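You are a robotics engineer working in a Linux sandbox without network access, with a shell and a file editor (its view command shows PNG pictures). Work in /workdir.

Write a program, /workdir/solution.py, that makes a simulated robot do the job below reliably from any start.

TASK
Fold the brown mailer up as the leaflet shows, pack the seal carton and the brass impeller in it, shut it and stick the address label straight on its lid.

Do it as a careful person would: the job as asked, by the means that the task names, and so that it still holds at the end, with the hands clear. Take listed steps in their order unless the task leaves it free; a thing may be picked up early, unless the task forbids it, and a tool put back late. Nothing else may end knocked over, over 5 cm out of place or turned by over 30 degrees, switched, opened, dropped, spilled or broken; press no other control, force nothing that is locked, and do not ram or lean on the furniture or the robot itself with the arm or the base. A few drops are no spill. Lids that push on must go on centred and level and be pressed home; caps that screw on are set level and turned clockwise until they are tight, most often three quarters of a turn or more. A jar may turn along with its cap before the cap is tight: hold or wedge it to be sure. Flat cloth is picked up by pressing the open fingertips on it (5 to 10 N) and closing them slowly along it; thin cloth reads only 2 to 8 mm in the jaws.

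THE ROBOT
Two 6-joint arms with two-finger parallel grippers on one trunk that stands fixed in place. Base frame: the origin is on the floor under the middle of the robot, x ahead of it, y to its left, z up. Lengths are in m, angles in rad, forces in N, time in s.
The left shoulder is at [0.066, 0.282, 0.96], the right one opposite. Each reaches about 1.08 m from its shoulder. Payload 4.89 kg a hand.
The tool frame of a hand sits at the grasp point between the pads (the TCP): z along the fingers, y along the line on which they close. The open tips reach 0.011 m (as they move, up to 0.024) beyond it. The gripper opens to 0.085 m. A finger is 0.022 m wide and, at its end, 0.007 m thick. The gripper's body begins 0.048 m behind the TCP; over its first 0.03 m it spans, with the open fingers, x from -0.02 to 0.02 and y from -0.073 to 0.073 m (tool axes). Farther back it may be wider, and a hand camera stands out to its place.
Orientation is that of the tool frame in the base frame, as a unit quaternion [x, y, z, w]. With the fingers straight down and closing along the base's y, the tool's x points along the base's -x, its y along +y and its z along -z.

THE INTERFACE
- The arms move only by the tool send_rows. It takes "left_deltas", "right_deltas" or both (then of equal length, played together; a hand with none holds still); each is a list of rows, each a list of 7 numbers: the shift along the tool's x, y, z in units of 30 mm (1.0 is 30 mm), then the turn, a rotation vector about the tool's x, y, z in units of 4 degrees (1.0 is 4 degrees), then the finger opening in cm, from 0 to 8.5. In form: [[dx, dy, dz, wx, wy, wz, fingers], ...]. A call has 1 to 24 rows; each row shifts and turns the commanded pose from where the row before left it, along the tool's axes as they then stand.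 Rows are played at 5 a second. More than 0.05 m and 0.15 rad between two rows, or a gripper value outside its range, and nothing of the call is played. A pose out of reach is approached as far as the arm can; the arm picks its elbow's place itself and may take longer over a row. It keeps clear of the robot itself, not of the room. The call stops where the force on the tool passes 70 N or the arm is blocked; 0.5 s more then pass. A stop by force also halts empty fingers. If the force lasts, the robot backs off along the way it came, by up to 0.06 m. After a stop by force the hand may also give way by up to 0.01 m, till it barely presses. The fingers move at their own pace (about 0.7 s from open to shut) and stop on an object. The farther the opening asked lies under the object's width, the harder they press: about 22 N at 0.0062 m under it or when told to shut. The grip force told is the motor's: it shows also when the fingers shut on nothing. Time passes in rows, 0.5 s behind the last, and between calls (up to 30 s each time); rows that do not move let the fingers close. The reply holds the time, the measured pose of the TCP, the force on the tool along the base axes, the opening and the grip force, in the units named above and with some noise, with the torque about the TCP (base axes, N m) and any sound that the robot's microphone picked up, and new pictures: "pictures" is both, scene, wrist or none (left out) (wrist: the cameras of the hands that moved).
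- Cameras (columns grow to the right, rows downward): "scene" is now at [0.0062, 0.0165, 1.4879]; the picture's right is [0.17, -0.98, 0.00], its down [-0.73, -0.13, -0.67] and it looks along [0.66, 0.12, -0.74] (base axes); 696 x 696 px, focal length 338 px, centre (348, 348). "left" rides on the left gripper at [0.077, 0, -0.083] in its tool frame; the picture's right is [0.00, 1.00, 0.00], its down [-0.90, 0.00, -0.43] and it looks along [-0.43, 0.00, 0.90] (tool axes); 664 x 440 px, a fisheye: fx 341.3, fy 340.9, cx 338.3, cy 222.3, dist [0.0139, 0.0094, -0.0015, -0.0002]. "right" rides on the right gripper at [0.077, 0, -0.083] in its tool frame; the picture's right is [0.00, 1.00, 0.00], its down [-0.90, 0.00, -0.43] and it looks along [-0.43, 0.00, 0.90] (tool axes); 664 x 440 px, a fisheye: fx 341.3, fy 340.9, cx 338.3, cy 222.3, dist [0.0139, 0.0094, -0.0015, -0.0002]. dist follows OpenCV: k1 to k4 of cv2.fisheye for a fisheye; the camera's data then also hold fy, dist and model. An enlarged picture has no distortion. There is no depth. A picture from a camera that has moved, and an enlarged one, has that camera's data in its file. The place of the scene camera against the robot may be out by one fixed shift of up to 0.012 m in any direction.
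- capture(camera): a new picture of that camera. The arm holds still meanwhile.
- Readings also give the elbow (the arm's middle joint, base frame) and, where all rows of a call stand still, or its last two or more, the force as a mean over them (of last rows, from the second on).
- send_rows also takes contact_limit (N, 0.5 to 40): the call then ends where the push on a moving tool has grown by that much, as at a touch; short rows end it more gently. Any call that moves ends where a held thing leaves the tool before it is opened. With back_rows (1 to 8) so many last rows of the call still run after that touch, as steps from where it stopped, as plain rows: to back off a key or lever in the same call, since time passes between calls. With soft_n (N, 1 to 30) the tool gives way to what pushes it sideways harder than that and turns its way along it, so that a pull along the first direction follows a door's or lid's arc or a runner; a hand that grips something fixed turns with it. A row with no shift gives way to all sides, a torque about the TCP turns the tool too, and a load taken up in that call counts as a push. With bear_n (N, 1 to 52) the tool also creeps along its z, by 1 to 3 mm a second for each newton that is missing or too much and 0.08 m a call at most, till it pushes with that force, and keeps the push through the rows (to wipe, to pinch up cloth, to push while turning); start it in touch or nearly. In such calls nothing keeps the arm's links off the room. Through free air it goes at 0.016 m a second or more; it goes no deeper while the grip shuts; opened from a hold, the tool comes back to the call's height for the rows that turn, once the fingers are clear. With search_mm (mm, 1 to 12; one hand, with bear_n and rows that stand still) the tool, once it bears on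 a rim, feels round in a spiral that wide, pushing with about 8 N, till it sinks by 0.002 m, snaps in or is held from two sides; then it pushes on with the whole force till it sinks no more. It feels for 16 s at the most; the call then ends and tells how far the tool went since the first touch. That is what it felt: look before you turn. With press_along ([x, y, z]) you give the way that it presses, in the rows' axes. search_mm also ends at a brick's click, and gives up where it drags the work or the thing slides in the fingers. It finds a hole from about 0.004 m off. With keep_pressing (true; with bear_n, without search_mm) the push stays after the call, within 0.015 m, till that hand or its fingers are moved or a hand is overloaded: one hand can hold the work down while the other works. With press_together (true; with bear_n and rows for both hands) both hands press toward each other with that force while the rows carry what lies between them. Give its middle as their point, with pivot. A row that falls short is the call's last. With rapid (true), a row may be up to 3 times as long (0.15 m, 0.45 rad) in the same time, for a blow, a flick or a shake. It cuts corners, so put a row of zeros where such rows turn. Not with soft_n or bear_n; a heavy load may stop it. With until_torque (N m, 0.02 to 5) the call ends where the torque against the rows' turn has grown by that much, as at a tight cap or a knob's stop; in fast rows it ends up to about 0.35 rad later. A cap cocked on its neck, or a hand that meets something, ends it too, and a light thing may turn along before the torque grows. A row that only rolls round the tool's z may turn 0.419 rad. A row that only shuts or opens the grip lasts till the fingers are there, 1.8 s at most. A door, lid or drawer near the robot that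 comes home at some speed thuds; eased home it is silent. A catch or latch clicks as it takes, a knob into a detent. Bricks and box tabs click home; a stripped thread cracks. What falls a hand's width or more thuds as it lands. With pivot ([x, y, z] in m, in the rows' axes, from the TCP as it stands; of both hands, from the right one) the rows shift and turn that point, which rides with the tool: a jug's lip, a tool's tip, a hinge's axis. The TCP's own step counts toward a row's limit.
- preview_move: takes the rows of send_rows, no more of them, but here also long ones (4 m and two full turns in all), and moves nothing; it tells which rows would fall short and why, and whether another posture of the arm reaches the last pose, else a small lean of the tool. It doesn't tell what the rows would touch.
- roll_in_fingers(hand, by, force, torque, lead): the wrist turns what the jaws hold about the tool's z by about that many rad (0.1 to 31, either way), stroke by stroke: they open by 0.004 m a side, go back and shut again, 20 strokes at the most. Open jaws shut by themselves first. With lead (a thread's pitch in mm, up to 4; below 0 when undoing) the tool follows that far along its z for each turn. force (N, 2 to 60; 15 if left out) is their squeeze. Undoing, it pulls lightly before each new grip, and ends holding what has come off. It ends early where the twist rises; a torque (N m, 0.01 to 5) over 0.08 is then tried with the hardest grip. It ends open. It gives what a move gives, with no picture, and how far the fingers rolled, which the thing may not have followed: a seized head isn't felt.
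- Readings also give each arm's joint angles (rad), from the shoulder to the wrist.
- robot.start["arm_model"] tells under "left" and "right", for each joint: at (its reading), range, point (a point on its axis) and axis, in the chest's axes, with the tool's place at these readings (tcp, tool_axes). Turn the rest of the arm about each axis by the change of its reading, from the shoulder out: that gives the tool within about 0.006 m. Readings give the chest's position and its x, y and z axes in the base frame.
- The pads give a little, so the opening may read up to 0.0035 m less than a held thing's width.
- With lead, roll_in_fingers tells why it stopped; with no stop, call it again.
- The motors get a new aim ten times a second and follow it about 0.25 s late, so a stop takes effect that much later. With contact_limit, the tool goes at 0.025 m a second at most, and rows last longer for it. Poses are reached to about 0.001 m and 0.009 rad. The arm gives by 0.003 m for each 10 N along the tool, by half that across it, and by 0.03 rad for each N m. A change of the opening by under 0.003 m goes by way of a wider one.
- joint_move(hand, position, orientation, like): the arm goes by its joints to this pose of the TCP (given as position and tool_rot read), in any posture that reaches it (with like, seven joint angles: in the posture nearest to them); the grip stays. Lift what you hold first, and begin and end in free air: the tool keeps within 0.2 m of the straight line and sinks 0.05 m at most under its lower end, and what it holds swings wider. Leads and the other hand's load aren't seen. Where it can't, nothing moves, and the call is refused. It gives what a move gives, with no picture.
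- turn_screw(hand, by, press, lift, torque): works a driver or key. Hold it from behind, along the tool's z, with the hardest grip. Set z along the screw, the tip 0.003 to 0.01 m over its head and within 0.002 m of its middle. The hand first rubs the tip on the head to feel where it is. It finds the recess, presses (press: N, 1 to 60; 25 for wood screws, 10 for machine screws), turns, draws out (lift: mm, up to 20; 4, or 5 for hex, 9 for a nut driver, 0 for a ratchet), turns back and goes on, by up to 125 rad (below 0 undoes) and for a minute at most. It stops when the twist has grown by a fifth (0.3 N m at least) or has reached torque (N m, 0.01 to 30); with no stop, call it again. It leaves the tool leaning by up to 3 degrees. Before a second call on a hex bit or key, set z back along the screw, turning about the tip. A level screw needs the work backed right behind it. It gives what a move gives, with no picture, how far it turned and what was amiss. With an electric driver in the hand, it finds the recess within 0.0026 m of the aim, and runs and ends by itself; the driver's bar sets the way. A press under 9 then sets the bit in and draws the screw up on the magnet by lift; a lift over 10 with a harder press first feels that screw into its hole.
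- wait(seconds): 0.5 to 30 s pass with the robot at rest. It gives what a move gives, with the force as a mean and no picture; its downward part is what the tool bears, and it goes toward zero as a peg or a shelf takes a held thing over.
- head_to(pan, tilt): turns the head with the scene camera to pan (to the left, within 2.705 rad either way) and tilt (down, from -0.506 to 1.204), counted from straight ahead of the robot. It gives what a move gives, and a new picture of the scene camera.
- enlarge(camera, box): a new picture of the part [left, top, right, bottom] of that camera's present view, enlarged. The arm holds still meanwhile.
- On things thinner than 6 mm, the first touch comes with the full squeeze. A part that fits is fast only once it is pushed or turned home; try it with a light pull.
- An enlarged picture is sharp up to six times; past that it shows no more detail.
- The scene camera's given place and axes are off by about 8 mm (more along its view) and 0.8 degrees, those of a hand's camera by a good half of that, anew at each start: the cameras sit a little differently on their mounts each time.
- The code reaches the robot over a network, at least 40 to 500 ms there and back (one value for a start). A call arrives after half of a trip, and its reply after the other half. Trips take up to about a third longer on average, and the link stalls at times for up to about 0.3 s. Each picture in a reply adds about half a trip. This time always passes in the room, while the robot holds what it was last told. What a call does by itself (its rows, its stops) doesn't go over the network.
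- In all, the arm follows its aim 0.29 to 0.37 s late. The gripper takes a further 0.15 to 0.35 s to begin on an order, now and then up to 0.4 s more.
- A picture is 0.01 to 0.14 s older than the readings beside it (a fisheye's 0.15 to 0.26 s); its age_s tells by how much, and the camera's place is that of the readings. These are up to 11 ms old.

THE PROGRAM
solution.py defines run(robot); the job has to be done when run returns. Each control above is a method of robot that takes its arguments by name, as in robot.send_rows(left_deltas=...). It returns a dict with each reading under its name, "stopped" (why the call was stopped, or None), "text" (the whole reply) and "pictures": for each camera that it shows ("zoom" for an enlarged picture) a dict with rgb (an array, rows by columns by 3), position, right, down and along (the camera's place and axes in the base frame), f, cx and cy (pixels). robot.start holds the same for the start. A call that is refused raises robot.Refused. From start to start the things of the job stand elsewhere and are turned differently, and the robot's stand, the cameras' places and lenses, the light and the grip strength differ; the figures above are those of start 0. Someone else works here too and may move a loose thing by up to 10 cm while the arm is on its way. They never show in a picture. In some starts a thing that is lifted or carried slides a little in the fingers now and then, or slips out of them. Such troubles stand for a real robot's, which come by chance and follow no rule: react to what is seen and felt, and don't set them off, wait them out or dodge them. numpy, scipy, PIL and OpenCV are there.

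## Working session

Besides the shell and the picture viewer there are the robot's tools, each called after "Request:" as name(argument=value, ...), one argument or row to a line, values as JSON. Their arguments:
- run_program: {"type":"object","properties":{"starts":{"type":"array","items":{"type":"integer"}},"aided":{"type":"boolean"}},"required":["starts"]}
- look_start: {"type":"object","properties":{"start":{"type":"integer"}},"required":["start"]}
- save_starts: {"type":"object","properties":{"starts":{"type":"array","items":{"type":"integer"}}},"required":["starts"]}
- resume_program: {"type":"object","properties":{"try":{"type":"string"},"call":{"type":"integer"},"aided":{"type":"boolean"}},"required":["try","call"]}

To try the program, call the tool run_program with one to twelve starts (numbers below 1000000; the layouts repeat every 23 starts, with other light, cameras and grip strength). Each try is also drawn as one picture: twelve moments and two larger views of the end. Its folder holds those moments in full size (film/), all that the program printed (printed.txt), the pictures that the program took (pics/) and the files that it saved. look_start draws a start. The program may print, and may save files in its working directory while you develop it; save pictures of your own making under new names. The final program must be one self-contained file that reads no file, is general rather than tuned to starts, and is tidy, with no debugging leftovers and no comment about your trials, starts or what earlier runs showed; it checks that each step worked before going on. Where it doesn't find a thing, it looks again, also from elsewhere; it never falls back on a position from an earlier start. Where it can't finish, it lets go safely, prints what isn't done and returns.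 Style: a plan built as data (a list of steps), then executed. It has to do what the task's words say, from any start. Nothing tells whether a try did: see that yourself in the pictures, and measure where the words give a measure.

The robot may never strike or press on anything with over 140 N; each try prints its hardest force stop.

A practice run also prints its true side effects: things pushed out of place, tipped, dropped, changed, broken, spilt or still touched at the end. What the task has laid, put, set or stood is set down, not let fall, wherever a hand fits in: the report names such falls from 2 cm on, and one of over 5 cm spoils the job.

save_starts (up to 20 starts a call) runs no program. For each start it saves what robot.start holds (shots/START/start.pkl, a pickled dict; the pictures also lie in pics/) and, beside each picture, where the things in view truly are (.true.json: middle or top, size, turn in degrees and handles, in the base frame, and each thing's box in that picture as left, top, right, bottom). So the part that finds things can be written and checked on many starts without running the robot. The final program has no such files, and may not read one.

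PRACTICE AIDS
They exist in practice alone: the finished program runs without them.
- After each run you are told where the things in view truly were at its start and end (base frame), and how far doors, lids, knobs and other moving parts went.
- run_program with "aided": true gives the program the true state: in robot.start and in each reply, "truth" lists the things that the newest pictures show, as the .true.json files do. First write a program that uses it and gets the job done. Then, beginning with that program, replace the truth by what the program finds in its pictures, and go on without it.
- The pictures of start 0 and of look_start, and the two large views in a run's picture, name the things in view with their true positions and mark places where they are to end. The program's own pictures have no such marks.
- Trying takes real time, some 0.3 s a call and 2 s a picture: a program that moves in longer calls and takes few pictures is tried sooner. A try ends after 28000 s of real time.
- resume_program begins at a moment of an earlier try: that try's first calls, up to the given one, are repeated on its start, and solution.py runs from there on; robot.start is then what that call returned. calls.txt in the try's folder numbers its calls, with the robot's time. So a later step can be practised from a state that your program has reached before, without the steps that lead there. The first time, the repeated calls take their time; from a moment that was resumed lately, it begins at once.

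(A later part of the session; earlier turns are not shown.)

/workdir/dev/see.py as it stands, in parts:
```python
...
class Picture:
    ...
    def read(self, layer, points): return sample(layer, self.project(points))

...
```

```bash
cd /workdir && cat dev/core.py dev/see.py dev/route.py dev/steps.py > solution.py && python3 -c "import ast;ast.parse(open('solution.py').read());print('ok')" && awk 'length>120{print FILENAME": "FNR}' solution.py; sed -n 1,520p solution.py
```

```text
ok
"""Fold the brown mailer, pack the seal carton and the brass impeller, shut it and label it.

Lengths are in mm, angles in degrees and forces in N. The hands' poses are given in a frame on the table top, as a
rule that of the mailer's floor: x to the right, y from the front wall to the lid, z up. A motion that either hand
may make is written for the right hand and mirrored for the left.

The job is the list PLAN at the end of this file. Each step returns whether its check passed, and is repeated if not.
"""
import contextlib
import re
from collections import namedtuple

import cv2
import numpy as np
from scipy.spatial.transform import Rotation

HANDS = ('left', 'right')
TABLE = 740.0
UP = np.array([0., 0., 1.])


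class Failed(Exception):
    """A step did not have the effect it should have."""


# ---------------------------------------------------------------- poses and motion

def sind(a): return np.sin(np.radians(a))
def cosd(a): return np.cos(np.radians(a))
def vec(*a): return np.array(a, float)
def turn(v): return Rotation.from_rotvec(np.radians(v)).as_matrix()
def turn_z(a): return turn([0, 0, a])
def other(hand): return HANDS[hand == 'left']


def pose(x, y, z, az=-90, lx=0, ly=0, gap=0):
    """Fingertip place, bearing of the hand camera, lean of the hand towards x and y, opening."""
    return vec(x, y, z, az, lx, ly, gap)


def but(p, **changes):
    """Pose p with some entries set (x=...) or shifted (dx=...)."""
    p = p.copy()
    names = ('x', 'y', 'z', 'az', 'lx', 'ly', 'gap')
    for name, value in changes.items():
        if name in names:
            p[names.index(name)] = value
        else:
            p[names.index(name[1:])] += value
    return p


def mirrored(p):
    """The same pose for the other hand."""
    return p * vec(-1, 1, 1, -1, -1, 1, 1) - vec(0, 0, 0, 180, 0, 0, 0)


def tool_axes(p):
    return turn([-p[5], p[4], 0]) @ turn_z(p[3]) @ np.diag([1., -1., -1.])


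def tip_reach(gap):
    """How far the fingertips stand beyond the tool's centre point."""
    return np.sqrt(57.5 ** 2 - (np.clip(gap, 0, 85) / 2 - 5.5) ** 2) - 33.6


def tcp(p):
    """The tool's centre point and axes in pose p."""
    axes = tool_axes(p)
    return p[:3] - axes[:, 2] * tip_reach(p[6]), axes


def pose_of(tip, axes, gap, bearing):
    """The pose with these tool axes, its camera's bearing counted near the given one."""
    top = -axes[:, 2]
    lean = top[:2] / max(np.hypot(*top[:2]), 1e-9) * np.degrees(np.arccos(np.clip(top[2], -1, 1)))
    camera = turn([-lean[1], lean[0], 0]).T @ axes[:, 0]
    return np.r_[tip, (np.degrees(np.arctan2(camera[1], camera[0])) - bearing + 180) % 360 - 180 + bearing, lean, gap]


def swung(p, centre, rotation):
    """Pose p turned about a point."""
    return pose_of(centre + turn(rotation) @ (p[:3] - centre), turn(rotation) @ tool_axes(p), p[6], p[3])


def opened(p, gap):
    """Pose p with another opening and the hand where it was."""
    return np.r_[p[:3] + tool_axes(p)[:, 2] * (tip_reach(gap) - tip_reach(p[6])), p[3:6], gap]


def drawn_back(p, distance):
    """Pose p moved back along the fingers."""
    return np.r_[p[:3] - tool_axes(p)[:, 2] * distance, p[3:]]


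class Frame:
    """A frame on the table top: at yaw 0 its x points to the robot's right and its y away from it."""

    def __init__(self, x, y, yaw=0.0):
        self.origin, self.yaw, self.axes = vec(x, y, TABLE), yaw, turn_z(yaw - 90)

    def point(self, p): return np.asarray(p, float) @ self.axes.T + self.origin
    def local(self, p): return (np.asarray(p, float) - self.origin) @ self.axes

    def to_base(self, p):
        return np.r_[self.point(p[:3]), p[3] + self.yaw - 90, self.axes[:2, :2] @ p[4:6], p[6]]

    def from_base(self, p):
        return np.r_[self.local(p[:3]), p[3] - self.yaw + 90, p[4:6] @ self.axes[:2, :2], p[6]]


class Arms:
    """Moves the hands along poses given in self.frame."""

    def __init__(self, robot):
        self.robot, self.reading, self.frame = robot, robot.start, Frame(700, 0)
        self.target = {h: self.measured(h, self.gap(h) * (self.gap(h) > 2)) for h in HANDS}
        self.clicks = 0

    def gap(self, hand): return float(np.clip(1000 * self.reading[hand + '_finger_gap'], 0, 85))

    def measured(self, hand, gap):
        axes = Rotation.from_quat(self.reading[hand + '_tool_rot']).as_matrix()
        return pose_of(1000 * vec(*self.reading[hand + '_position']) + axes[:, 2] * tip_reach(gap), axes, gap, -180)

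    def at(self, hand): return self.frame.from_base(self.measured(hand, self.target[hand][6]))
    def aim(self, hand): return self.frame.from_base(self.target[hand])

    def force(self, hand):
        return vec(*self.reading.get(hand + '_mean force', self.reading[hand + '_contact_force'])) @ self.frame.axes

    def resync(self, hand, turned=False):
        """Take the measured place, and the turn if asked, as the commanded one."""
        n = 6 if turned else 3
        self.target[hand][:n] = self.measured(hand, self.target[hand][6])[:n]

    def send(self, **call):
        self.reading = self.robot.send_rows(**call)
        self.clicks += sum(line.count('click') for line in self.reading['text'].splitlines() if 'heard' in line)
        return self.reading['stopped']

    def move(self, paths, step=45, swing=8.2, still=0, push=None, carrying=False, **options):
        """Play the hands' paths together, waypoint by waypoint, and stand for some still rows.

        True if a touch or the loss of what is carried stopped them."""
        for h in paths:
            if np.linalg.norm(self.force(h)) < 3.5 and np.linalg.norm((self.at(h) - self.aim(h))[:3]) > 1.5:
                self.resync(h)
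        count = max(map(len, paths.values()))
        ahead = [{h: self.frame.to_base(path[min(i, len(path) - 1)]) for h, path in paths.items()}
                 for i in range(count)]
        ahead = self.divided(ahead, step, swing) + ahead[-1:] * still
        stopped, resumed = None, 0
        while ahead and not stopped:
            part, ahead = ahead[:24], ahead[24:]
            rows = {h + '_deltas': self.rows([self.target[h]] + [p[h] for p in part]) for h in paths}
            if push is not None:
                way = tool_axes(self.target[next(iter(paths))]).T @ self.frame.axes @ push
                options['press_along'] = [float(x) for x in way / np.linalg.norm(way)]
            stopped = self.send(**rows, **options)
            report = f"{stopped}\n{self.reading['text']}"
            cut_short = re.search(r'row (?P<lost>\d+).*left the tool|out of reach.*?row (?P<far>\d+)', report)
            for h in paths:
                self.target[h] = part[-1][h].copy()
                if stopped or cut_short or ('bear_n' in options and not ahead):
                    self.resync(h, turned=bool(stopped or cut_short))
            if stopped and 'as much as was asked' not in stopped and not cut_short:
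                raise Failed(stopped)
            if cut_short and not (carrying and cut_short['lost']):
                done = int(cut_short['lost']) - 1 if cut_short['lost'] else int(cut_short['far'])
                rest, stopped, resumed = part[done:] + ahead, None, resumed + 1
                if resumed > 6:
                    raise Failed('the arm does not get there')
                ahead = rest and self.divided(rest[:1], step, swing) + rest[1:]
        return bool(stopped)

    def divided(self, waypoints, step, swing):
        """The way through the waypoints in pieces that each fit into one row."""
        way = [{h: self.target[h] for h in waypoints[0]}]
        for end in waypoints:
            start, n = way[-1], 1
            while not all(self.fits(np.linspace(start[h], end[h], n + 1), step, swing) for h in end):
                n += 1
            way += [{h: opened(start[h] + (end[h] - start[h]) * i / n, end[h][6]) for h in end}
                    for i in range(1, n + 1)]
        return way[1:]

    def fits(self, poses, step, swing):
        rows = np.array(self.rows(poses))
        return (np.linalg.norm(rows[:, :3], axis=1).max() * 30 <= step + 1e-3
                and np.linalg.norm(rows[:, 3:6], axis=1).max() * 4 <= swing + 1e-3)

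    @staticmethod
    def rows(poses):
        """The rows of send_rows that lead from the first pose through the others."""
        rows = []
        for a, b in zip(poses, poses[1:]):
            (p, axes), (q, next_axes) = tcp(a), tcp(b)
            spin = Rotation.from_matrix(axes.T @ next_axes).as_rotvec(degrees=True)
            rows.append([round(float(x), 6) for x in (*(axes.T @ (q - p) / 30), *(spin / 4), b[6] / 10)])
        return rows

    def go(self, hand, *path, **options): return self.move({hand: path}, **options)

    def wait(self, seconds): self.reading = self.robot.wait(seconds=seconds)

    def press(self, hand, newtons):
        """Bear down on what lies under the hand and keep bearing. True once the force has built up."""
        for _ in range(5):
            self.go(hand, self.aim(hand), still=4, bear_n=newtons, keep_pressing=True, push=-UP)
            if self.reading[hand + '_contact_force'][2] > 0.7 * newtons:
                return True
        return False


# ---------------------------------------------------------------- shapes of the things

def rectangle(x0, x1, y0, y1): return [(x0, y0), (x1, y0), (x1, y1), (x0, y1)]


def blank_panels():
    """name: (panel it hangs on, outline, a point of the crease, direction of the crease)"""
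    ear = vec((89.9, 59.3), (139, 59.3), (141.7, 62), (141.7, 101), (119, 115), (89.9, 117))
    wing = vec((81.8, 120.3), (99.8, 126.6), (118.6, 142), (135.2, 167.3), (135.2, 203.5), (81.8, 222))
    tuck = [(-77, 229), (77, 229), (77, 268), (71.5, 278.5), (61, 284.7), (-61, 284.7), (-71.5, 278.5), (-77, 268)]
    panels = {'floor': (None, rectangle(-93.2, 93.2, -56.5, 56.5), (0, 0), (1, 0)),
              'front': ('floor', rectangle(-89.9, 89.9, -119.4, -56.5), (0, -56.5), (-1, 0)),
              'back': ('floor', rectangle(-89.9, 89.9, 56.5, 119.4), (0, 56.5), (1, 0)),
              'lid': ('back', rectangle(-81.8, 81.8, 119.4, 229), (0, 119.4), (1, 0)),
              'tuck': ('lid', tuck, (0, 229), (1, 0))}
    for side, s in zip(HANDS, (-1, 1)):
        for name, parent, outline in (
                ('front ear', 'front', ear * (1, -1)), ('back ear', 'back', ear), ('wing', 'lid', wing),
                ('outer', 'floor', rectangle(93.2, 156.3, -57.8, 57.8)),
                ('top', side + ' outer', rectangle(156.3, 163.2, -54.5, 54.5)),
                ('inner', side + ' top', [(163.2, -54), (224.4, -51), (224.4, 51), (163.2, 54)])):
            panels[f'{side} {name}'] = parent, vec(*outline) * (s, 1), (s * outline[0][0], 0), (0, -s)
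    return panels


PANELS = blank_panels()
LABEL_OUTLINE = rectangle(-47.5, 47.5, -47.5, 47.5)


def frame_of(state): return Frame(state['x'], state['y'], state['yaw'])
def at_height(outline, z): return np.c_[outline, np.full(len(outline), z)]


def mailer(state, eye):
    """The faces that the panels turn towards the eye; state holds the place and the angle of each crease."""
    frame = frame_of(state)
    placed, faces = {None: (frame.axes, frame.point([0, 0, 1.5]))}, []
    for name, (parent, outline, pivot, crease) in PANELS.items():
        axes, origin = placed[parent]
        fold, pivot = turn(vec(*crease, 0) * state.get(name, 0)), vec(*pivot, 0)
        axes, origin = placed[name] = axes @ fold, origin + axes @ (pivot - fold @ pivot)
        side = np.tanh((eye - origin - axes[:, :2] @ outline[0]) @ axes[:, 2] / 20)
        faces.append(at_height(outline, 1.5 * side) @ axes.T + origin)
    return faces


def carton(state, eye):
    """The printed field on its top."""
    return [frame_of(state).point(at_height(rectangle(-20.5, 20.5, -32, 32), 19))]


def impeller(state, eye):
    ring = np.c_[cosd(np.arange(0, 360, 20)), sind(np.arange(0, 360, 20))]
    return [frame_of(state).point(at_height(r * ring, z)) for r, z in ((26, 2), (24, 9), (19, 17))]


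def label(state, eye):
    return [frame_of(state).point(at_height(LABEL_OUTLINE, state['z']))]


def held_label(state, eye):
    """The label in the fingers: its middle lies beside and beyond their tips, and it may be askew or swung."""
    flat = at_height(LABEL_OUTLINE, 0) @ turn_z(state['askew']).T + (state['beside'], state['beyond'], 0)
    axes = tool_axes(state['hand']) @ turn([90, 0, 0]) @ turn([0, 180, 0]) @ turn([state['swing'], 0, 0])
    return [state['hand'][:3] + flat @ axes.T]


# ---------------------------------------------------------------- seeing

class Picture:
    """A picture, its colours measured against those of the table top."""

    def __init__(self, data, camera, mounts, table_colours):
        self.data, self.camera, self.mounts = data, camera, mounts
        rgb = cv2.GaussianBlur(np.asarray(data['rgb'], np.float32), (0, 0), 1.0) + 2
        if camera not in table_colours:
            table_colours[camera] = self.table_colour(rgb)
        red, green, blue = np.moveaxis(rgb / table_colours[camera], 2, 0)
        r, b = np.log(red / green), np.log(blue / green)
        self.yellow, self.light = (red + green) / 2 - blue, green
        self.table = (r < 0.12) & (abs(b - r / 4) < 0.13) & (green > 0.25)
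        self.card = (r > 0.24) & (r < 0.62) & (b < r / 2 - 0.2) & (b > -0.36)
        self.orange = (r > 0.62) & (b < -0.2)
        self.brass = (r < 0.62) & (b < -0.36)
        plain = (r > 0.12) & (abs(b - r / 2) < 0.2)
        self.white, self.dark = plain & (green > 1.1), ~self.table & (green < 0.6) & (b > 0)
        self.warm = self.card | self.orange | self.brass
        self.pale = ~self.warm & ~self.dark & (~self.table | (green > 1.3))

    def table_colour(self, rgb):
        colours = self.read(rgb, table_grid(640, 1000, -300, 500, 6)).reshape(-1, 3)
        colours = colours[colours[:, 1] > 45]
        tint = np.log(colours / colours[:, 1:2]) @ [2, 0, 1]
        return np.median(colours[tint < np.percentile(tint, 40)], axis=0)

    def place(self):
        """The camera's place and axes, set right by what is known of its mount."""
        axes, error = np.array([self.data[k] for k in ('right', 'down', 'along')]).T, self.mounts[self.camera]
        return 1000 * vec(*self.data['position']) + axes @ error[:3], axes @ turn(error[3:])

    def project(self, points):
        (eye, axes), d = self.place(), self.data
        x, y, z = np.moveaxis((points - eye) @ axes, -1, 0)
        scale = 1 / np.maximum(z, 1)
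        if d.get('dist') is not None:
            r = np.hypot(x, y) + 1e-9
            angle = np.arctan2(r, z)
            scale = angle * np.polyval([*d['dist'][::-1], 1], np.minimum(angle, 1.5) ** 2) / r
        fy = d['fy'] if d.get('dist') is not None else d['f']
        return np.stack([d['cx'] + d['f'] * scale * x, d['cy'] + fy * scale * y], -1) - 0.5

    def read(self, layer, points): return sample(layer, self.project(points))

    def outline(self, faces):
        """Pixels covered by the faces."""
        mask = np.zeros(self.table.shape, np.uint8)
        for face in faces:
            rim = np.linspace(face, np.roll(face, -1, 0), 4, endpoint=False, axis=1).reshape(-1, 3)
            rim = [np.round(np.clip(self.project(rim), -3e3, 3e3) * 8).astype(np.int32)]
            cv2.polylines(cv2.fillPoly(mask, rim, 1, shift=3), rim, True, 1, shift=3)
        return mask


def sample(layer, pixels):
    return cv2.remap(layer.astype(np.float32), np.clip(pixels, -3e3, 3e3).astype(np.float32), None, cv2.INTER_LINEAR)


def table_grid(x0, x1, y0, y1, step, z=0):
    """A grid of points at height z over the table."""
    x, y = np.meshgrid(np.arange(x0, x1 + step / 2, step), np.arange(y0, y1 + step / 2, step), indexing='ij')
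    return np.dstack([x, y, np.full(x.shape, TABLE + z)])


def grown(mask, pixels):
    return cv2.dilate(mask.astype(np.uint8), cv2.getStructuringElement(cv2.MORPH_ELLIPSE, (2 * pixels + 1,) * 2))


# How a thing looks. search() uses likeness, ring and surround; fit() uses spacing, inside and contrast.
Look = namedtuple('Look', 'shape height size likeness ring surround spacing inside contrast',
                  defaults=(10, None, 2, None, None))
MAILER = Look(mailer, 3, 380, lambda p: 1. * p.card - p.table,
              spacing=4, inside=lambda p: p.card, contrast=lambda p: p.yellow)
CARTON = Look(carton, 19, 54, lambda p: 2. * p.pale - 1, ring=4, surround=lambda p: 1. * p.warm - p.pale)
IMPELLER = Look(impeller, 8, 60, lambda p: 1. * p.brass - p.table - p.card - p.white - p.orange)
LABEL = Look(label, 75, 85, lambda p: 1. * p.white - p.dark - 0.2 * p.table,
             inside=lambda p: p.white, contrast=lambda p: p.light)
HELD_LABEL = LABEL._replace(shape=held_label, inside=lambda p: p.pale & (p.light > 0.8),
                            contrast=lambda p: cv2.GaussianBlur(1. * (p.pale & (p.light > 0.8)), (0, 0), 1.5))
LABEL_ON_CARD = LABEL._replace(inside=lambda p: ~p.card & ~p.table & (p.light > 1),
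                               contrast=lambda p: p.light - 3 * p.yellow)


def search(look, state, picture, reach, yaws, step):
    """Lay the thing's stencil over the picture within reach of its supposed place. Gives the best score and state."""
    n, m = int(look.size / step), int(reach / step)
    x, y, span = state['x'], state['y'], (n + m) * step
    pixels = picture.project(table_grid(x - span, x + span, y - span, y + span, step, look.height))
    within = sample(look.likeness(picture), pixels)
    around = sample(look.surround(picture), pixels) if look.surround else -within
    eye, best = picture.place()[0], (-np.inf, state)
    for yaw in yaws:
        stencil = np.zeros((2 * n + 1,) * 2, np.uint8)
        for face in look.shape({**state, 'yaw': yaw}, eye):
            cast = eye + (face - eye) * (eye[2] - TABLE - look.height) / (eye[2] - face[:, 2:])
            cv2.fillPoly(stencil, [np.round(((cast[:, 1::-1] - (y, x)) / step + n) * 8).astype(np.int32)], 1, shift=3)
        ring = grown(stencil, int(round(look.ring / step))) - stencil
        scores = sum(cv2.matchTemplate(layer, np.float32(part / part.sum() / 2), cv2.TM_CCORR)
                     for layer, part in ((within, stencil), (around, ring)))
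        _, score, _, (j, i) = cv2.minMaxLoc(scores)
        if score > best[0]:
            best = score, {**state, 'x': x + (i - m) * step, 'y': y + (j - m) * step, 'yaw': yaw}
    return best


Edges = namedtuple('Edges', 'mix normals seen against')


def seen_edges(look, state, picture, reach):
    """Seek the thing's outline across the place where it is supposed to be.

    For each point found: its mix of the shape's corners, the outline's normal and the distance along it.
    Also counts the points at which the picture plainly shows something else."""
    faces = look.shape(state, picture.place()[0])
    corners, mask = np.vstack(faces), picture.outline(faces)
    stations, first = [], 0
    for face in faces:
        u, v = picture.project(face).T
        sense, ring = np.sign(u @ np.roll(v, -1) - v @ np.roll(u, -1)), first + np.arange(len(face))
        for a, b in zip(ring, np.roll(ring, -1)):
            count = int(np.linalg.norm(corners[a] - corners[b]) / look.spacing)
            stations += [(a, b, (i + 1) / (count + 1), sense) for i in range(count)]
        first += len(face)
    a, b, t, sense = np.array(stations).T
    a, b = np.eye(len(corners))[a.astype(int)], np.eye(len(corners))[b.astype(int)]
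    mix = a + t[:, None] * (b - a)
    pixels = picture.project(mix @ corners)
    along = picture.project((mix + 0.01 * (b - a)) @ corners) - pixels
    normals = along[:, ::-1] * (1, -1) * (sense / (np.linalg.norm(along, axis=1) + 1e-9))[:, None]

    def across(layer, offsets): return sample(layer, pixels[:, None] + normals[:, None] * vec(*offsets)[:, None])

    free = (across(1 - mask, (3, 5, 7)).min(1) > 0.9) & (across(mask, (-2, -4)).min(1) > 0.9)
    offsets, each = np.arange(-reach, reach + 0.1, 0.5), np.arange(len(mix))
    inside, contrast = look.inside(picture), look.contrast(picture)
    drop = across(contrast, offsets - 1) - across(contrast, offsets + 1)
    valid = (across(inside, offsets - 3) > 0.5) & (across(contrast, offsets + 3) < 0.6 * across(contrast, offsets - 3))
    peak = np.clip(np.argmax(drop * valid, axis=1), 1, len(offsets) - 2)
    before, top, after = (drop[each, peak + k] for k in (-1, 0, 1))
    found = free & valid[each, peak] & (top > np.maximum(before, after))
    shift = offsets[peak] + 0.25 * (after - before) / np.maximum(2 * top - before - after, 1e-6)
    wrong = (across(picture.table, (-4, -6)).min(1) > 0.5) | (across(inside, (5, 7)).min(1) > 0.5)
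    return Edges(mix[found], normals[found], ((pixels * normals).sum(1) + shift)[found], (free & wrong & ~found).sum())


def fit(look, state, pictures, loose, cameras=(), reaches=(20, 12, 7, 4, 4)):
    """Fit the entries of state named in loose (name: likely error), and the cameras' mounts, to the outlines.

    Gives the share of the outline that agrees, in the picture where it is least, and the state."""
    state, mounts, n = dict(state), pictures[0].mounts, len(loose)
    spread = np.concatenate([list(loose.values())] + [MOUNT_ERROR[c] for c in cameras])
    prior = np.concatenate([[state.get(k, 0.) for k in loose], np.zeros(6 * len(cameras))])
    values = np.concatenate([prior[:n]] + [mounts[c] for c in cameras])

    def misses(values):
        state.update(zip(loose, values))
        mounts.update(zip(cameras, values[n:].reshape(-1, 6)))
        return [(p.project(e.mix @ np.vstack(look.shape(state, p.place()[0]))) * e.normals).sum(1) - e.seen
                for p, e in zip(pictures, edges)]

    for reach in reaches:
        edges = [seen_edges(look, state, p, reach) for p in pictures]
        miss = np.concatenate(misses(values))
        slopes = np.array([(np.concatenate(misses(values + d)) - miss) / 1e-3 for d in np.diag(1e-3 * spread)]).T
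        change = np.zeros(len(values))
        for _ in range(8):
            weighted = slopes.T / (1 + ((miss + slopes @ change) / (reach / 3)) ** 2) ** 2 / 4
            pull = weighted @ miss + (values - prior) / spread
            change = -np.linalg.solve(weighted @ slopes + np.eye(len(values)), pull)
        values = values + change * spread
        final = misses(values)
    return min((abs(miss) < 3).sum() / max(len(miss) + e.against, 40) for miss, e in zip(final, edges)), state


def swept(state, picture, crease):
    """The state with that angle of the crease which covers the most card and the least table."""
    likeness, eye = MAILER.likeness(picture), picture.place()[0]
    angles = np.arange(-10, 125, 5)
    scores = [(picture.outline(mailer({**state, crease: a}, eye)) * likeness).sum() - 20 * abs(a - state[crease])
              for a in angles]
    return {**state, crease: float(angles[np.argmax(scores)])}


def table_edge(pictures):
    """The near edge of the table as a frame at y = 0, from pictures taken over the table; None if it isn't seen."""
    grid = table_grid(480, 720, -250, 450, 2)
    green = np.max([p.read(p.table, grid) for p in pictures], axis=0) > 0.5
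    green = cv2.morphologyEx(green.astype(np.uint8), cv2.MORPH_OPEN, np.ones((7, 3)))
    x, y = grid[green.argmax(0), 0, 0][green.any(0)] - 1, grid[0, green.any(0), 1]
    lines = [abs(x - slope * y - offset) < 2.5
             for slope in np.arange(-0.1, 0.1, 0.004) for offset in range(500, 700, 2)]
    on_line = max(lines, key=np.sum)
    if on_line.sum() < 80:
        return None
    slope, offset = np.polyfit(y[on_line], x[on_line], 1)
    return Frame(offset, 0, -np.degrees(slope))


MOUNT_ERROR = {'scene': vec(6, 6, 15, .5, .5, .5), 'left': vec(3, 3, 5, .3, .3, .3), 'right': vec(3, 3, 5, .3, .3, .3)}


class Eyes:
    """Takes pictures and keeps what is known about the three cameras."""

    def __init__(self, robot):
        self.robot, self.colours = robot, {}
        self.mounts = {camera: np.zeros(6) for camera in MOUNT_ERROR}
        first = robot.start['pictures'].get('scene')
        self.scene = self.wrap(first, 'scene') if first else self.take('scene')

    def wrap(self, data, camera): return Picture(data, camera, self.mounts, self.colours)

    def take(self, camera):
        picture = self.wrap(self.robot.capture(camera=camera)['pictures'][camera], camera)
        if camera == 'scene':
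            self.scene = picture
        return picture

    def close_up(self, points, margin=18):
        """An enlarged picture of the scene round these points."""
        pixels, size = self.scene.project(points), self.scene.table.shape[0]
        half = int(np.clip(np.ptp(pixels, axis=0).max() / 2 + margin, 58, size / 2))
        u, v = (int(np.clip(c, half, size - half)) for c in (pixels.min(0) + pixels.max(0)) / 2)
        reply = self.robot.enlarge(camera='scene', box=[u - half, v - half, u + half, v + half])
        return self.wrap(reply['pictures']['zoom'], 'scene')


# ---------------------------------------------------------------- room on the table

MIDDLE = vec(0, 60)
NOTCH_PAIRS = vec(((-1, 1), (1, 1)), ((-1, 1), (1, -1)), ((-1, -1), (1, 1))) * (141.7, 57.8)
RIM = np.vstack([np.linspace(outline, np.roll(outline, -1, 0), 2, endpoint=False).reshape(-1, 2)
                 for name, (_, outline, _, _) in PANELS.items()
                 if name.split()[-1] in ('front', 'tuck', 'ear', 'wing', 'inner')])
HAND_ROOM = vec((-240, 0), (-270, 80), (-285, 150), (-240, 200), (-140, 290))
RADIUS = {CARTON: 43, IMPELLER: 26}
```

```bash
cd /workdir && sed -n 520,1010p solution.py
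```

```text
RADIUS = {CARTON: 43, IMPELLER: 26}
OVERHANG, LAST_PULL = 22, 25


def place_of(state): return vec(state['x'], state['y'], state['yaw'])
def to_shoulder(hand, xy): return vec(60, 420 if hand == 'left' else -420) - xy


def overreach(hand, xy):
    """How far a place lies beyond the reach of an upright hand."""
    return np.linalg.norm(to_shoulder(hand, xy), axis=-1) - 900


def lean_for(hand, xy):
    """The lean towards the shoulder that brings a place within the hand's reach."""
    way = to_shoulder(hand, xy)
    return way / np.linalg.norm(way) * np.interp(overreach(hand, xy), [0, 45, 85, 119, 144], [0, 10, 20, 30, 40])


def laid(points, places):
    """Table coordinates of the blank's points when it lies at these places (x, y, yaw)."""
    x, y, yaw = np.moveaxis(places, -1, 0)[..., None]
    return np.stack([x + points[:, 0] * sind(yaw) + points[:, 1] * cosd(yaw),
                     y - points[:, 0] * cosd(yaw) + points[:, 1] * sind(yaw)], -1)


def between(start, end, count):
    """Places on the way from start to end, the blank's middle going straight."""
    def offset(place): return laid(MIDDLE[None], place * (0, 0, 1))[..., 0, :] @ np.eye(2, 3)

    way = np.linspace(start + offset(start), end + offset(end), count, axis=-2)
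    return way - offset(way)


class Table:
    """The table's near edge and what room there is on it."""

    def __init__(self, edge, pictures, blank, places):
        self.edge, self.places, grid = edge, places, table_grid(300, 1300, -600, 700, 4)
        free = edge.local(grid)[..., 1] < 12
        for look, radius in RADIUS.items():
            free |= np.linalg.norm(grid[..., :2] - place_of(places[look])[:2], axis=-1) < radius + 12
        for p in pictures:
            covered = grown(p.outline(mailer(blank, p.place()[0])), 5) & ~p.dark
            free |= p.read(p.table | covered, grid) > 0.5
        taken = cv2.morphologyEx((~free).astype(np.uint8), cv2.MORPH_OPEN, np.ones((3, 3)))
        outside, inside = (cv2.distanceTransform(cells, cv2.DIST_L2, 5) for cells in (1 - taken, taken))
        self.clearance = 4 * (outside - inside)

    def room(self, xy, without=None):
        """The distance to whatever stands on the table, the mailer and the given part aside."""
        cells = np.clip(np.round((xy - (300, -600)) / 4), 0, vec(*self.clearance.shape) - 1).astype(int)
        parts = [np.linalg.norm(xy - place_of(self.places[look])[:2], axis=-1) - radius
                 for look, radius in RADIUS.items() if look is not without]
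        return np.min([self.clearance[cells[..., 0], cells[..., 1]], *parts], axis=0)

    def inland(self, xy): return (xy - self.edge.origin[:2]) @ self.edge.axes[:2, 1]
    def to_feeder(self, xy): return np.linalg.norm(xy - frame_of(self.places[LABEL]).point([0, 25, 0])[:2], axis=-1)

    def spot_for(self, look, box):
        """A free spot for a part, within easy reach and far to the right, and by how much it beats the part's place."""
        def cost(xy): return xy[..., 1] + 2 * np.maximum(overreach('right', xy) + 85, 0) + 0.05 * xy[..., 0]

        spots = table_grid(600, 950, -400, 0, 8)[..., :2].reshape(-1, 2)
        corners = np.vstack(mailer(box, np.zeros(3)))[:, :2]
        free = np.min([self.room(spots, without=look) - 52, self.inland(spots) - 75,
                       np.linalg.norm(spots[:, None] - corners, axis=-1).min(1) - 70], axis=0)
        best = spots[np.argmin(cost(spots) - 10 * np.minimum(free, 0))]
        return best, cost(place_of(self.places[look])[:2]) - cost(best)

    def working_place(self, along, inland=OVERHANG):
        """Places of a blank that lies square to the edge, that far along it to the left."""
        middle = self.edge.origin - along[..., None] * self.edge.axes[:, 0] + inland * self.edge.axes[:, 1]
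        return middle * (1, 1, 0) + (0, 0, self.edge.yaw)

    def stroke_costs(self, start, end):
        """How awkward it is to slide the blank from start to end, for each pair of notches."""
        def short(values, wanted): return (np.maximum(wanted - values, 0) ** 2).mean(-1)

        way = between(start, end, 8)
        common = (20 + short(self.room(laid(RIM, way)).min(-1), 28)
                  + short(self.inland(laid(MIDDLE[None], way))[..., 0], 70) + np.abs(end - start) @ (0.03, 0.03, 0.05))
        costs = []
        for pair in NOTCH_PAIRS:
            tips = laid(pair + 12 * np.sign(pair), way)
            line = tips[..., 0, :] - tips[..., 1, :]
            tips = np.where((line[..., 4, 1] > 0)[..., None, None, None], tips, tips[..., ::-1, :])
            line = tips[..., 0, :] - tips[..., 1, :]
            cost = common + 20 * short(-abs(np.degrees(np.arctan2(line[..., 0], line[..., 1]))), -72)
            cost = cost + 8 * short(self.inland(tips).min(-1), 28)
            for i, hand in enumerate(HANDS):
                beyond = overreach(hand, tips[..., i, :])
                cost = cost + 8 * short(-beyond, -115) + 0.01 * short(-beyond, 0)
                cost = cost + 3 * short(self.to_feeder(tips[..., i, :]), 140)
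            costs.append(cost)
        advance = self.inland(laid(NOTCH_PAIRS[0], start)) - self.inland(laid(NOTCH_PAIRS[0], end))
        sideways = abs(end - start)[..., 1:2]
        costs[0] = costs[0] + 5 * short(advance, 0) + short(1.5 * advance.mean(-1, keepdims=True) + 20, sideways)
        return np.stack(costs, -1)

    def route(self, start):
        """The best way to a working place at the edge, found by sampling.

        Gives the pair of notches and the end of its first stroke, and whether that stroke is also the last."""
        chance, best = np.random.default_rng(0), (np.inf,)
        for stops in range(4):
            turning = np.linspace(start[2], 0, stops + 1)[1:]
            centre = vec(50, *np.ravel([(self.edge.origin[0] + 160, 50, yaw) for yaw in turning]))
            spread = vec(70, *(60, 80, 40) * stops)
            for _ in range(4 + 8 * stops):
                samples = centre + spread * chance.normal(size=(300, len(centre)))
                goal, ready = self.working_place(samples[:, 0]), self.working_place(samples[:, 0], OVERHANG + LAST_PULL)
                places = [np.tile(start, (300, 1)), *np.swapaxes(samples[:, 1:].reshape(300, stops, 3), 0, 1), ready]
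                strokes = [self.stroke_costs(a, b) for a, b in zip(places, places[1:])]
                cost = (sum(s[:, 1:].min(1) + 40 for s in strokes[:-1]) + strokes[-1][:, 0]
                        + (samples[:, 0] - 50) ** 2 / 250
                        + 0.3 * np.maximum(120 - self.to_feeder(laid(HAND_ROOM, goal)).min(-1), 0) ** 2
                        + np.maximum(30 - self.room(laid(RIM, goal)).min(-1), 0) ** 2)
                order = np.argsort(cost)
                i, elite = order[0], samples[order[:20]]
                if cost[i] < best[0]:
                    pair, end = (1 + strokes[0][i, 1:].argmin(), places[1][i]) if stops else (0, goal[i])
                    best = cost[i], pair, end, not stops
                centre, spread = elite.mean(0), 1.2 * elite.std(0) + 1
            if best[0] < 100 + 70 * stops:
                break
        return NOTCH_PAIRS[best[1]], best[2], best[3]


# ---------------------------------------------------------------- what is known of the things

# Searches over the whole table are centred here.
AHEAD = {'x': 810, 'y': 55, 'yaw': 0}


class Job:
    """The robot, and the things as they were last seen."""

    def __init__(self, robot):
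        self.robot, self.arms, self.eyes = robot, Arms(robot), Eyes(robot)
        self.box = self.table = self.held = None
        self.places = {}
        self.attempt = 0

    def find_box(self, expected=None):
        """Look where the mailer is and how its creases stand, above all those whose expected angles are given."""
        expected, loose = expected or {}, {'x': 8, 'y': 8, 'yaw': 4}
        loose.update({c: 4 for c in ('back', 'lid') if c in self.box}, **dict.fromkeys(expected, 15))
        best, best_state = 0.55, None
        for reach, turned in ((0, 0), (130, 48), (300, 180)):
            state = {**self.box, **expected}
            if reach:
                yaws = state['yaw'] + np.arange(-turned, turned, 6)
                state = search(MAILER, state, self.eyes.take('scene'), reach, yaws, 5)[1]
                state['yaw'] = (state['yaw'] + 180) % 360 - 180
            picture = self.eyes.close_up(np.vstack(mailer(state, self.eyes.scene.place()[0])))
            for crease in expected:
                state = swept(state, picture, crease)
            agreement, state = fit(MAILER, state, [picture], loose)
            if agreement > best + 0.05:
                best, best_state = agreement, state
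            if best > 0.75:
                break
        if best_state is None:
            raise Failed('the mailer does not look as it should')
        self.box, self.arms.frame = best_state, frame_of(best_state)
        return self.box

    def box_has_moved(self):
        before, now = place_of(self.box), place_of(self.find_box())
        return np.abs((now - before) * (1, 1, 3)).max() > 6

    def find(self, look, pictures, reach):
        """Seek a loose thing within reach of where it was last seen. True if it was found."""
        state = self.places.get(look) or {**AHEAD, 'z': LABEL.height}
        yaws = {CARTON: np.arange(-90, 90, 15), IMPELLER: [0], LABEL: np.arange(-45, 45, 10)}[look]
        hits = [(*search(look, state, picture, reach, yaws, 3), picture) for picture in pictures]
        _, state, picture = max(hits, key=lambda hit: hit[0])
        if look is LABEL:
            score, state = fit(look, state, [picture], {'x': 8, 'y': 8, 'yaw': 8}, reaches=(10, 6, 4, 4))
            found = score > 0.85
        else:
            score, state = search(look, state, picture, 8, state['yaw'] + np.arange(-12, 13, 2) * (look is CARTON), 1)
            found = score > (0.6 if look is CARTON else 0.45)
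        if found:
            self.places[look] = state
        return found

    def find_anywhere(self, look):
        """Seek a thing all over the table: with the hands out of the way, then from above with a hand's camera."""
        self.places.pop(look, None)
        hand = 'left' if look is LABEL else 'right'
        for view in (but(ASIDE, y=-150), but(ASIDE, x=420, y=-100),
                     pose(330, 130, 230, az=-45), pose(250, 0, 230, az=-20)):
            self.arms.go(hand, sided(hand, view), still=2)
            half = table_grid(600, 1050, *((50, 600) if hand == 'left' else (-450, 100)), 50).reshape(-1, 3)
            if self.find(look, [self.eyes.take(hand), self.eyes.close_up(half)], 550):
                return
        raise Failed(f'the {look.shape.__name__} is nowhere to be seen')


def sided(hand, p): return p if hand == 'right' else mirrored(p)
def both(*path): return {hand: [sided(hand, p) for p in path] for hand in HANDS}
def go(job, hand, *path, **options): return job.arms.go(hand, *(sided(hand, p) for p in path), **options)
def holds_card(job, hand): return 1 < job.arms.gap(hand) < 6


PARK = pose(190, -70, 130, az=-110, lx=20, ly=-15)
ASIDE = pose(290, -70, 150, az=-100, lx=15, ly=-10)


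def survey(job):
    """Find the blank, set the three cameras right against each other on it, and map the table."""
    arms, eyes = job.arms, job.eyes
    if job.attempt:
        arms.frame = Frame(600, 50)
        arms.move(both(pose(400, 0, 250)))
        job.robot.head_to(pan=0.1, tilt=0.8)
        eyes.take('scene')
    first_scene = eyes.scene
    pictures = [first_scene]
    score, box = search(MAILER, AHEAD, eyes.scene, 330, range(-180, 180, 6), 6)
    if score < 0.35:
        return False
    middle = frame_of(box).point([*MIDDLE, 0])
    arms.frame, views = Frame(np.clip(middle[0], 720, 780), np.clip(middle[1], 0, 150)), []
    for view in (pose(230, 0, 200, az=0), pose(190, -40, 230), pose(150, 0, 170, az=-180)):
        arms.move(both(view), still=2)
        views += [eyes.take(hand) for hand in HANDS]
        pictures += [eyes.take('scene')]
    views += [eyes.close_up(np.vstack(mailer(box, eyes.scene.place()[0])), margin=30)]
    agreement, job.box = fit(MAILER, box, views, {'x': 30, 'y': 30, 'yaw': 10},
                             cameras=list(MOUNT_ERROR), reaches=(40, 25, 12, 7, 4, 4))
    edge, pictures = table_edge(views[:2] + views[4:6]), pictures[::-1] + views[:6]
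    if agreement < 0.8 or edge is None:
        return False
    for look in (LABEL, CARTON, IMPELLER):
        near_side = [view for view in views if view.camera == ('left' if look is LABEL else 'right')]
        if not job.find(look, [first_scene] + near_side, 550):
            job.find_anywhere(look)
    job.table = Table(edge, pictures, job.box, job.places)
    return True


# ---------------------------------------------------------------- folding the tray

def lies_ready(job):
    """Whether the blank lies square to the table's edge with its front wall beyond it."""
    return abs(job.table.inland(place_of(job.box)[:2]) - OVERHANG) < 6 and abs(job.box['yaw'] - job.table.edge.yaw) < 2


def slide_blank(job):
    """One stroke towards the edge, with a fingertip in each of two notches of the outline."""
    arms = job.arms
    if lies_ready(job):
        return True
    start = place_of(job.box)
    notches, end, last = job.table.route(start)
    stops = [start, end + LAST_PULL * job.table.edge.axes[:, 1], end] if last else [start, end]
    way = np.vstack([between(a, b, 3 + int(abs(b - a)[2] / 8))[1:] for a, b in zip(stops, stops[1:])])
    notches = notches[np.argsort(-laid(notches, (start + end) / 2)[:, 1])]
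    az = 90 * round(-1 - (start[2] + end[2]) / 180)
    half_tip = vec(7, 11) if az % 180 else vec(11, 7)

    def tip(hand, notch, place, room, z):
        p = Frame(*place).to_base(pose(*(notch + np.sign(notch) * (half_tip + room)), z, az))
        p[4:6] = lean_for(hand, p[:2])
        return arms.frame.from_base(but(p, dz=abs(tool_axes(p)[2, :2]) @ (11, 7)))

    def tips(*path): return {hand: [tip(hand, notch, *stop) for stop in path] for hand, notch in zip(HANDS, notches)}

    arms.move({hand: [but(arms.aim(hand), z=max(arms.aim(hand)[2], 110))] + path
               for hand, path in tips((start, 6, 110), (start, 6, 35)).items()})
    if job.box_has_moved():
        return False
    start, bearing = place_of(job.box), dict(bear_n=4, keep_pressing=True)
    arms.move(tips((start, 6, 14), (start, 6, 1)), step=15, still=1)
    if job.table.inland(laid(notches + 12 * np.sign(notches), np.r_[[start], way])).min() < 15:
        bearing = {}
    arms.move(tips((start, 6, 1)), still=2, **bearing)
    z = 1 + np.mean([arms.aim(hand)[2] - path[0][2] for hand, path in tips((start, 6, 1)).items()])
    arms.move(tips(*[(place, 0.6 if last else 3, z) for place in (start, *way)]), step=14, swing=4, still=1, **bearing)
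    arms.move(tips((end, 5, 3), (end, 5, 40)))
    job.box.update(x=end[0], y=end[1], yaw=end[2])
    job.find_box()
    return lies_ready(job)


def behind_tuck(angle):
    """A leaning fingertip under the far end of the lid, which stands at this angle to the table."""
    off, lower = np.interp(angle, [0, 30, 60, 90], [28, 24, 17, 9]), np.interp(angle, [30, 90], [0, 12])
    out, lean = np.interp(angle, [25, 60], [200, 190]), np.interp(angle, [25, 60], [2, 15])
    return pose(54, 56.5 + out * cosd(angle) + off * sind(angle), 1.5 + out * sind(angle) - off * cosd(angle) - lower,
                az=lean - 180, lx=np.interp(angle, [30, 90], [58, 48]), ly=lean)


def behind_back_wall(angle, x=35, height=48):
    """A leaning fingertip behind the back wall, which stands at this angle."""
    return pose(x, 56.5 + height * cosd(angle) + 11 * sind(angle), 1.5 + height * sind(angle) - 11 * cosd(angle),
                az=-160, lx=np.interp(angle, [90, 135], [35, 25]), ly=np.interp(angle, [90, 135], [32, 0]))


def come_behind_lid(job):
    """Reach round the half-raised lid and push it upright."""
    start = min(job.box['back'] - 12, 58)
    go(job, 'right', pose(170, 60, 150, az=-180, lx=45), pose(150, 170, 150, az=-180, lx=50),
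       but(behind_tuck(start), dx=100, dy=10), but(behind_tuck(start), dy=10),
       *map(behind_tuck, np.linspace(start + 12, 94, 3)), still=1)


def raise_back(job):
    """Tip the blank on the edge to get a finger under the lid, hold the floor down and bend the back wall far over."""
    arms, tipping = job.arms, pose(0, -100, 16, ly=-50)
    if job.box.get('back', 0) < 35:
        ready = pose(110, 262, 30, az=-178, lx=58, ly=2)
        arms.move({'left': [but(tipping, z=70), but(tipping, z=30)],
                   'right': [pose(130, 200, 90, az=-180, lx=40), but(ready, dz=15)]})
        job.find_box()
        if not lies_ready(job):
            return False
        arms.move({'left': [tipping], 'right': [ready]})
        arms.go('left', but(tipping, z=-11), step=8)
        arms.go('right', but(ready, x=54, y=255), step=20)
        arms.go('left', tipping, pose(0, -90, 40, ly=-55), pose(-15, 2, 45, ly=-66), pose(-15, 2, 24, ly=-66), step=20)
        arms.go('left', pose(-15, 2, 12, ly=-66), step=4)
        if not arms.press('left', 30):
            return False
        arms.go('right', *map(behind_tuck, range(25, 91, 13)), step=30)
    else:
        come_behind_lid(job)
    arms.go('right', behind_back_wall(93, 50, 170), behind_back_wall(95, 45, 100), behind_back_wall(95), step=30)
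    arms.go('right', *map(behind_back_wall, (110, 128)), step=15)
    arms.go('right', *map(behind_back_wall, (140, 150, 157)), step=8, still=2)
    arms.wait(15)
    arms.go('right', *map(behind_back_wall, (140, 120, 100, 80, 65)), step=12)
    arms.go('right', but(behind_back_wall(60), x=175, dy=10, dz=20), pose(220, 60, 140, az=-135, lx=20))
    return job.find_box({'back': 83, 'lid': 0})['back'] > 70


def under_front_wall(angle, overlap=14):
    """A fingertip, leaning by 45 degrees, that bears the front wall at this angle."""
    wall, finger = vec(cosd(angle), sind(angle)), vec(1, 1) / np.sqrt(2)
    touch = 62.9 * wall - overlap * (finger if angle < 45 else wall)
    out, z = vec(56.5, 1.5) + touch + 1.5 * wall[::-1] * (1, -1) + 11 * finger * (1, -1)
    return pose(22, -out, z, ly=-45)


def raise_front(job):
    """Hold the floor down and bend the overhanging front wall up and over."""
    arms, start, holding = job.arms, job.box.get('front', 0) - 8, pose(-20, 20, 13, lx=-28, ly=-12)
    arms.move({'left': [pose(-60, -30, 80, lx=-28, ly=-20), but(holding, z=30), holding],
               'right': [pose(200, 0, 140, az=-135, lx=20), pose(120, -150, 80, ly=-45), pose(30, -150, 10, ly=-45)]})
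    if not arms.press('left', 35):
        return False
    arms.go('right', but(under_front_wall(start), dy=-25), *map(under_front_wall, np.linspace(start, 90, 8)),
            *(under_front_wall(a, 13) for a in (105, 120, 132)), step=15, still=8)
    arms.go('right', *map(under_front_wall, (110, 85, 60)), pose(50, -105, 90, ly=-40), PARK, ASIDE)
    return job.find_box({'front': 72})['front'] > 38


GRIP = pose(45, -56.5, 22, az=0, lx=18)


def leave_front_wall(job, hand):
    """Let go of the front wall and take the hand aside."""
    free = but(sided(hand, job.arms.aim(hand)), gap=24)
    go(job, hand, free, still=2)
    go(job, hand, drawn_back(free, 75), but(PARK, az=-60), ASIDE)


def hold_front(job, hand):
    """Take the front wall in one hand and set the other hand free."""
    arms, free, ready = job.arms, other(hand), but(GRIP, dy=-10, gap=60)
    go(job, hand, but(PARK, az=-60), but(drawn_back(ready, 85), dx=25), drawn_back(ready, 60), ready)
    go(job, hand, but(GRIP, gap=14), still=2)
    go(job, hand, GRIP, still=4)
    if not holds_card(job, hand):
        leave_front_wall(job, hand)
        job.find_box({'front': 72})
        return False
    if arms.aim(free)[1] > -30:
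        arms.go(free, but(arms.aim(free), dz=20))
        go(job, free, pose(60, -5, 110, lx=28, ly=-12), PARK, ASIDE)
    else:
        leave_front_wall(job, free)
    job.box['front'] = 90
    job.find_box()
    return True


def fold_ears(job, hand):
    """Sweep the two ears of this side in, far past square."""
    def at(end, x, y, z, bearing):
        return pose(x, end * y, z, az=-180 + end * bearing, lx=55 * cosd(bearing), ly=end * 55 * sind(bearing))

    sweep = ((165, 100, 45, 30), (130, 80, 17, 30), (126, 52, 17, 20), (112, 32, 18, 5),
             (92, 24, 20, -10), (72, 27, 22, -20), (61, 37, 22, -25))
    retreat = ((72, 24, 24, -20), (125, 16, 28, 0), (175, 0, 45, 0))
    ears = {f'{hand} front ear': -1, f'{hand} back ear': 1}
    go(job, hand, PARK)
    for ear, end in ears.items():
        if job.box.get(ear, 0) < 70:
            go(job, hand, *(at(end, *p) for p in sweep), step=25, still=4)
            go(job, hand, *(at(end, *p) for p in retreat))
    go(job, hand, PARK, ASIDE)
    box = job.find_box(dict.fromkeys(ears, 88))
    return min(box[ear] for ear in ears) >= 70


def right_back_wall(job):
    """Push the back wall upright again, so that its ears come to lie inside the side walls."""
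    go(job, 'right', PARK)
    come_behind_lid(job)
    go(job, 'right', behind_tuck(80), but(behind_tuck(80), x=190), PARK, ASIDE)
    return job.find_box({'back': 83})['back'] > 76


def under_side(angle, overlap=22):
    """A leaning fingertip under the front edge of the side flap, which stands at this angle."""
    off = np.interp(angle, [0, 30, 60, 90], [17, 18, 16, 13])
    return pose(93.2 + 104 * cosd(angle) + off * sind(angle), -52 + 0.707 * overlap,
                1.5 + 104 * sind(angle) - off * cosd(angle) - 0.707 * overlap, ly=-45)


def roll_side(job, hand):
    """Raise a side flap, roll it over the ears between the open fingers, and press its tabs into their slots."""
    arms, flap = job.arms, [f'{hand} {part}' for part in ('outer', 'top', 'inner')]

    def jaws(x, z, lean, gap, y=0, ly=0):
        return pose(x + gap / 2 * cosd(lean), y, z - gap / 2 * sind(lean), lx=lean, ly=ly, gap=gap)

    def off_table(p):
        inland = job.table.inland(arms.frame.point(sided(hand, p)[:3])[:2])
        return but(p, dy=min(0, -14 - inland)) if p[2] < 10 else p

    low = off_table(but(under_side(-3, 20), dz=-15))
    go(job, hand, PARK, pose(200, -90, 40, ly=-45), but(low, dy=-30), low)
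    go(job, hand, *(off_table(under_side(a)) for a in (0, 12, 25, 40, 55, 70, 87)), step=20)
    go(job, hand, jaws(104, 104, 10, 0, -25, -30), jaws(104, 104, 12, 70, -25, -30), step=15, still=2)
    go(job, hand, jaws(84, 102, 20, 70, -8, -10), jaws(65, 94, 20, 70), jaws(50, 82, 20, 70), step=20)
    go(job, hand, jaws(45, 62, 15, 62), jaws(50, 42, 8, 48), jaws(62, 34, 0, 36, 10, -15), step=10)
    clicks, pinch = arms.clicks, pose(89.8, 24, 21, ly=-35, gap=6.5)
    for relief in (5, 5, 10, 10, 15, 15, 15):
        go(job, hand, pose(86, 22, 26, ly=-35, gap=24), pinch, step=8, still=3)
        if arms.gap(hand) > 10.4 or relief > 5:
            go(job, hand, but(pinch, dz=relief, gap=0), still=3)
            go(job, hand, pinch, still=2)
        arms.press(hand, 50)
        arms.go(hand, but(arms.aim(hand), gap=10), still=6, bear_n=50, keep_pressing=True, push=-UP)
        if arms.clicks > clicks:
            break
    arms.go(hand, but(arms.aim(hand), gap=30, dz=20), still=1)
    go(job, hand, pose(89.8, 0, 100, ly=-20, gap=30), PARK, ASIDE)
    job.box.update(dict.fromkeys(flap, 90))
    job.find_box({flap[0]: 90})
    return arms.clicks > clicks and job.box[flap[0]] > 80


def push_inland(job, hand):
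    """Push the tray wholly onto the table and let go of it."""
    job.arms.go(hand, but(job.arms.aim(hand), dy=60), step=14)
    job.box.update(zip('xy', job.arms.frame.point([0, 60, 0])))
    job.arms.frame = frame_of(job.box)
    leave_front_wall(job, hand)
    return job.table.inland(place_of(job.find_box())[:2]) > 60


def seat_wall(job, hand):
    """Press on the top of a side wall, so that its inner layer goes right down."""
    top, beside, wall = pose(88, -8, 65, az=0), pose(190, -30, 125, az=-30, lx=15), f'{hand} outer'
    go(job, hand, beside, but(top, dz=35), but(top, dz=5))
    pressed = job.arms.press(hand, 45)
    job.arms.go(hand, but(job.arms.aim(hand), dz=50), step=10, still=1)
    go(job, hand, beside, ASIDE)
    return job.find_box({wall: 90})[wall] > 80 and pressed


# ---------------------------------------------------------------- the two parts

IN_TRAY = {CARTON: pose(0, 2, 4), IMPELLER: pose(23, 2, 4, az=-52)}
WIDTH = {CARTON: 48, IMPELLER: 52}
LANE = 260


def local_place(job, look):
    """Where a thing was last seen, in the hands' frame."""
    x, y, _ = job.arms.frame.local([*place_of(job.places[look])[:2], 0])
    return x, y, job.places[look]['yaw'] - job.arms.frame.yaw


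def off_tray(job, look):
```

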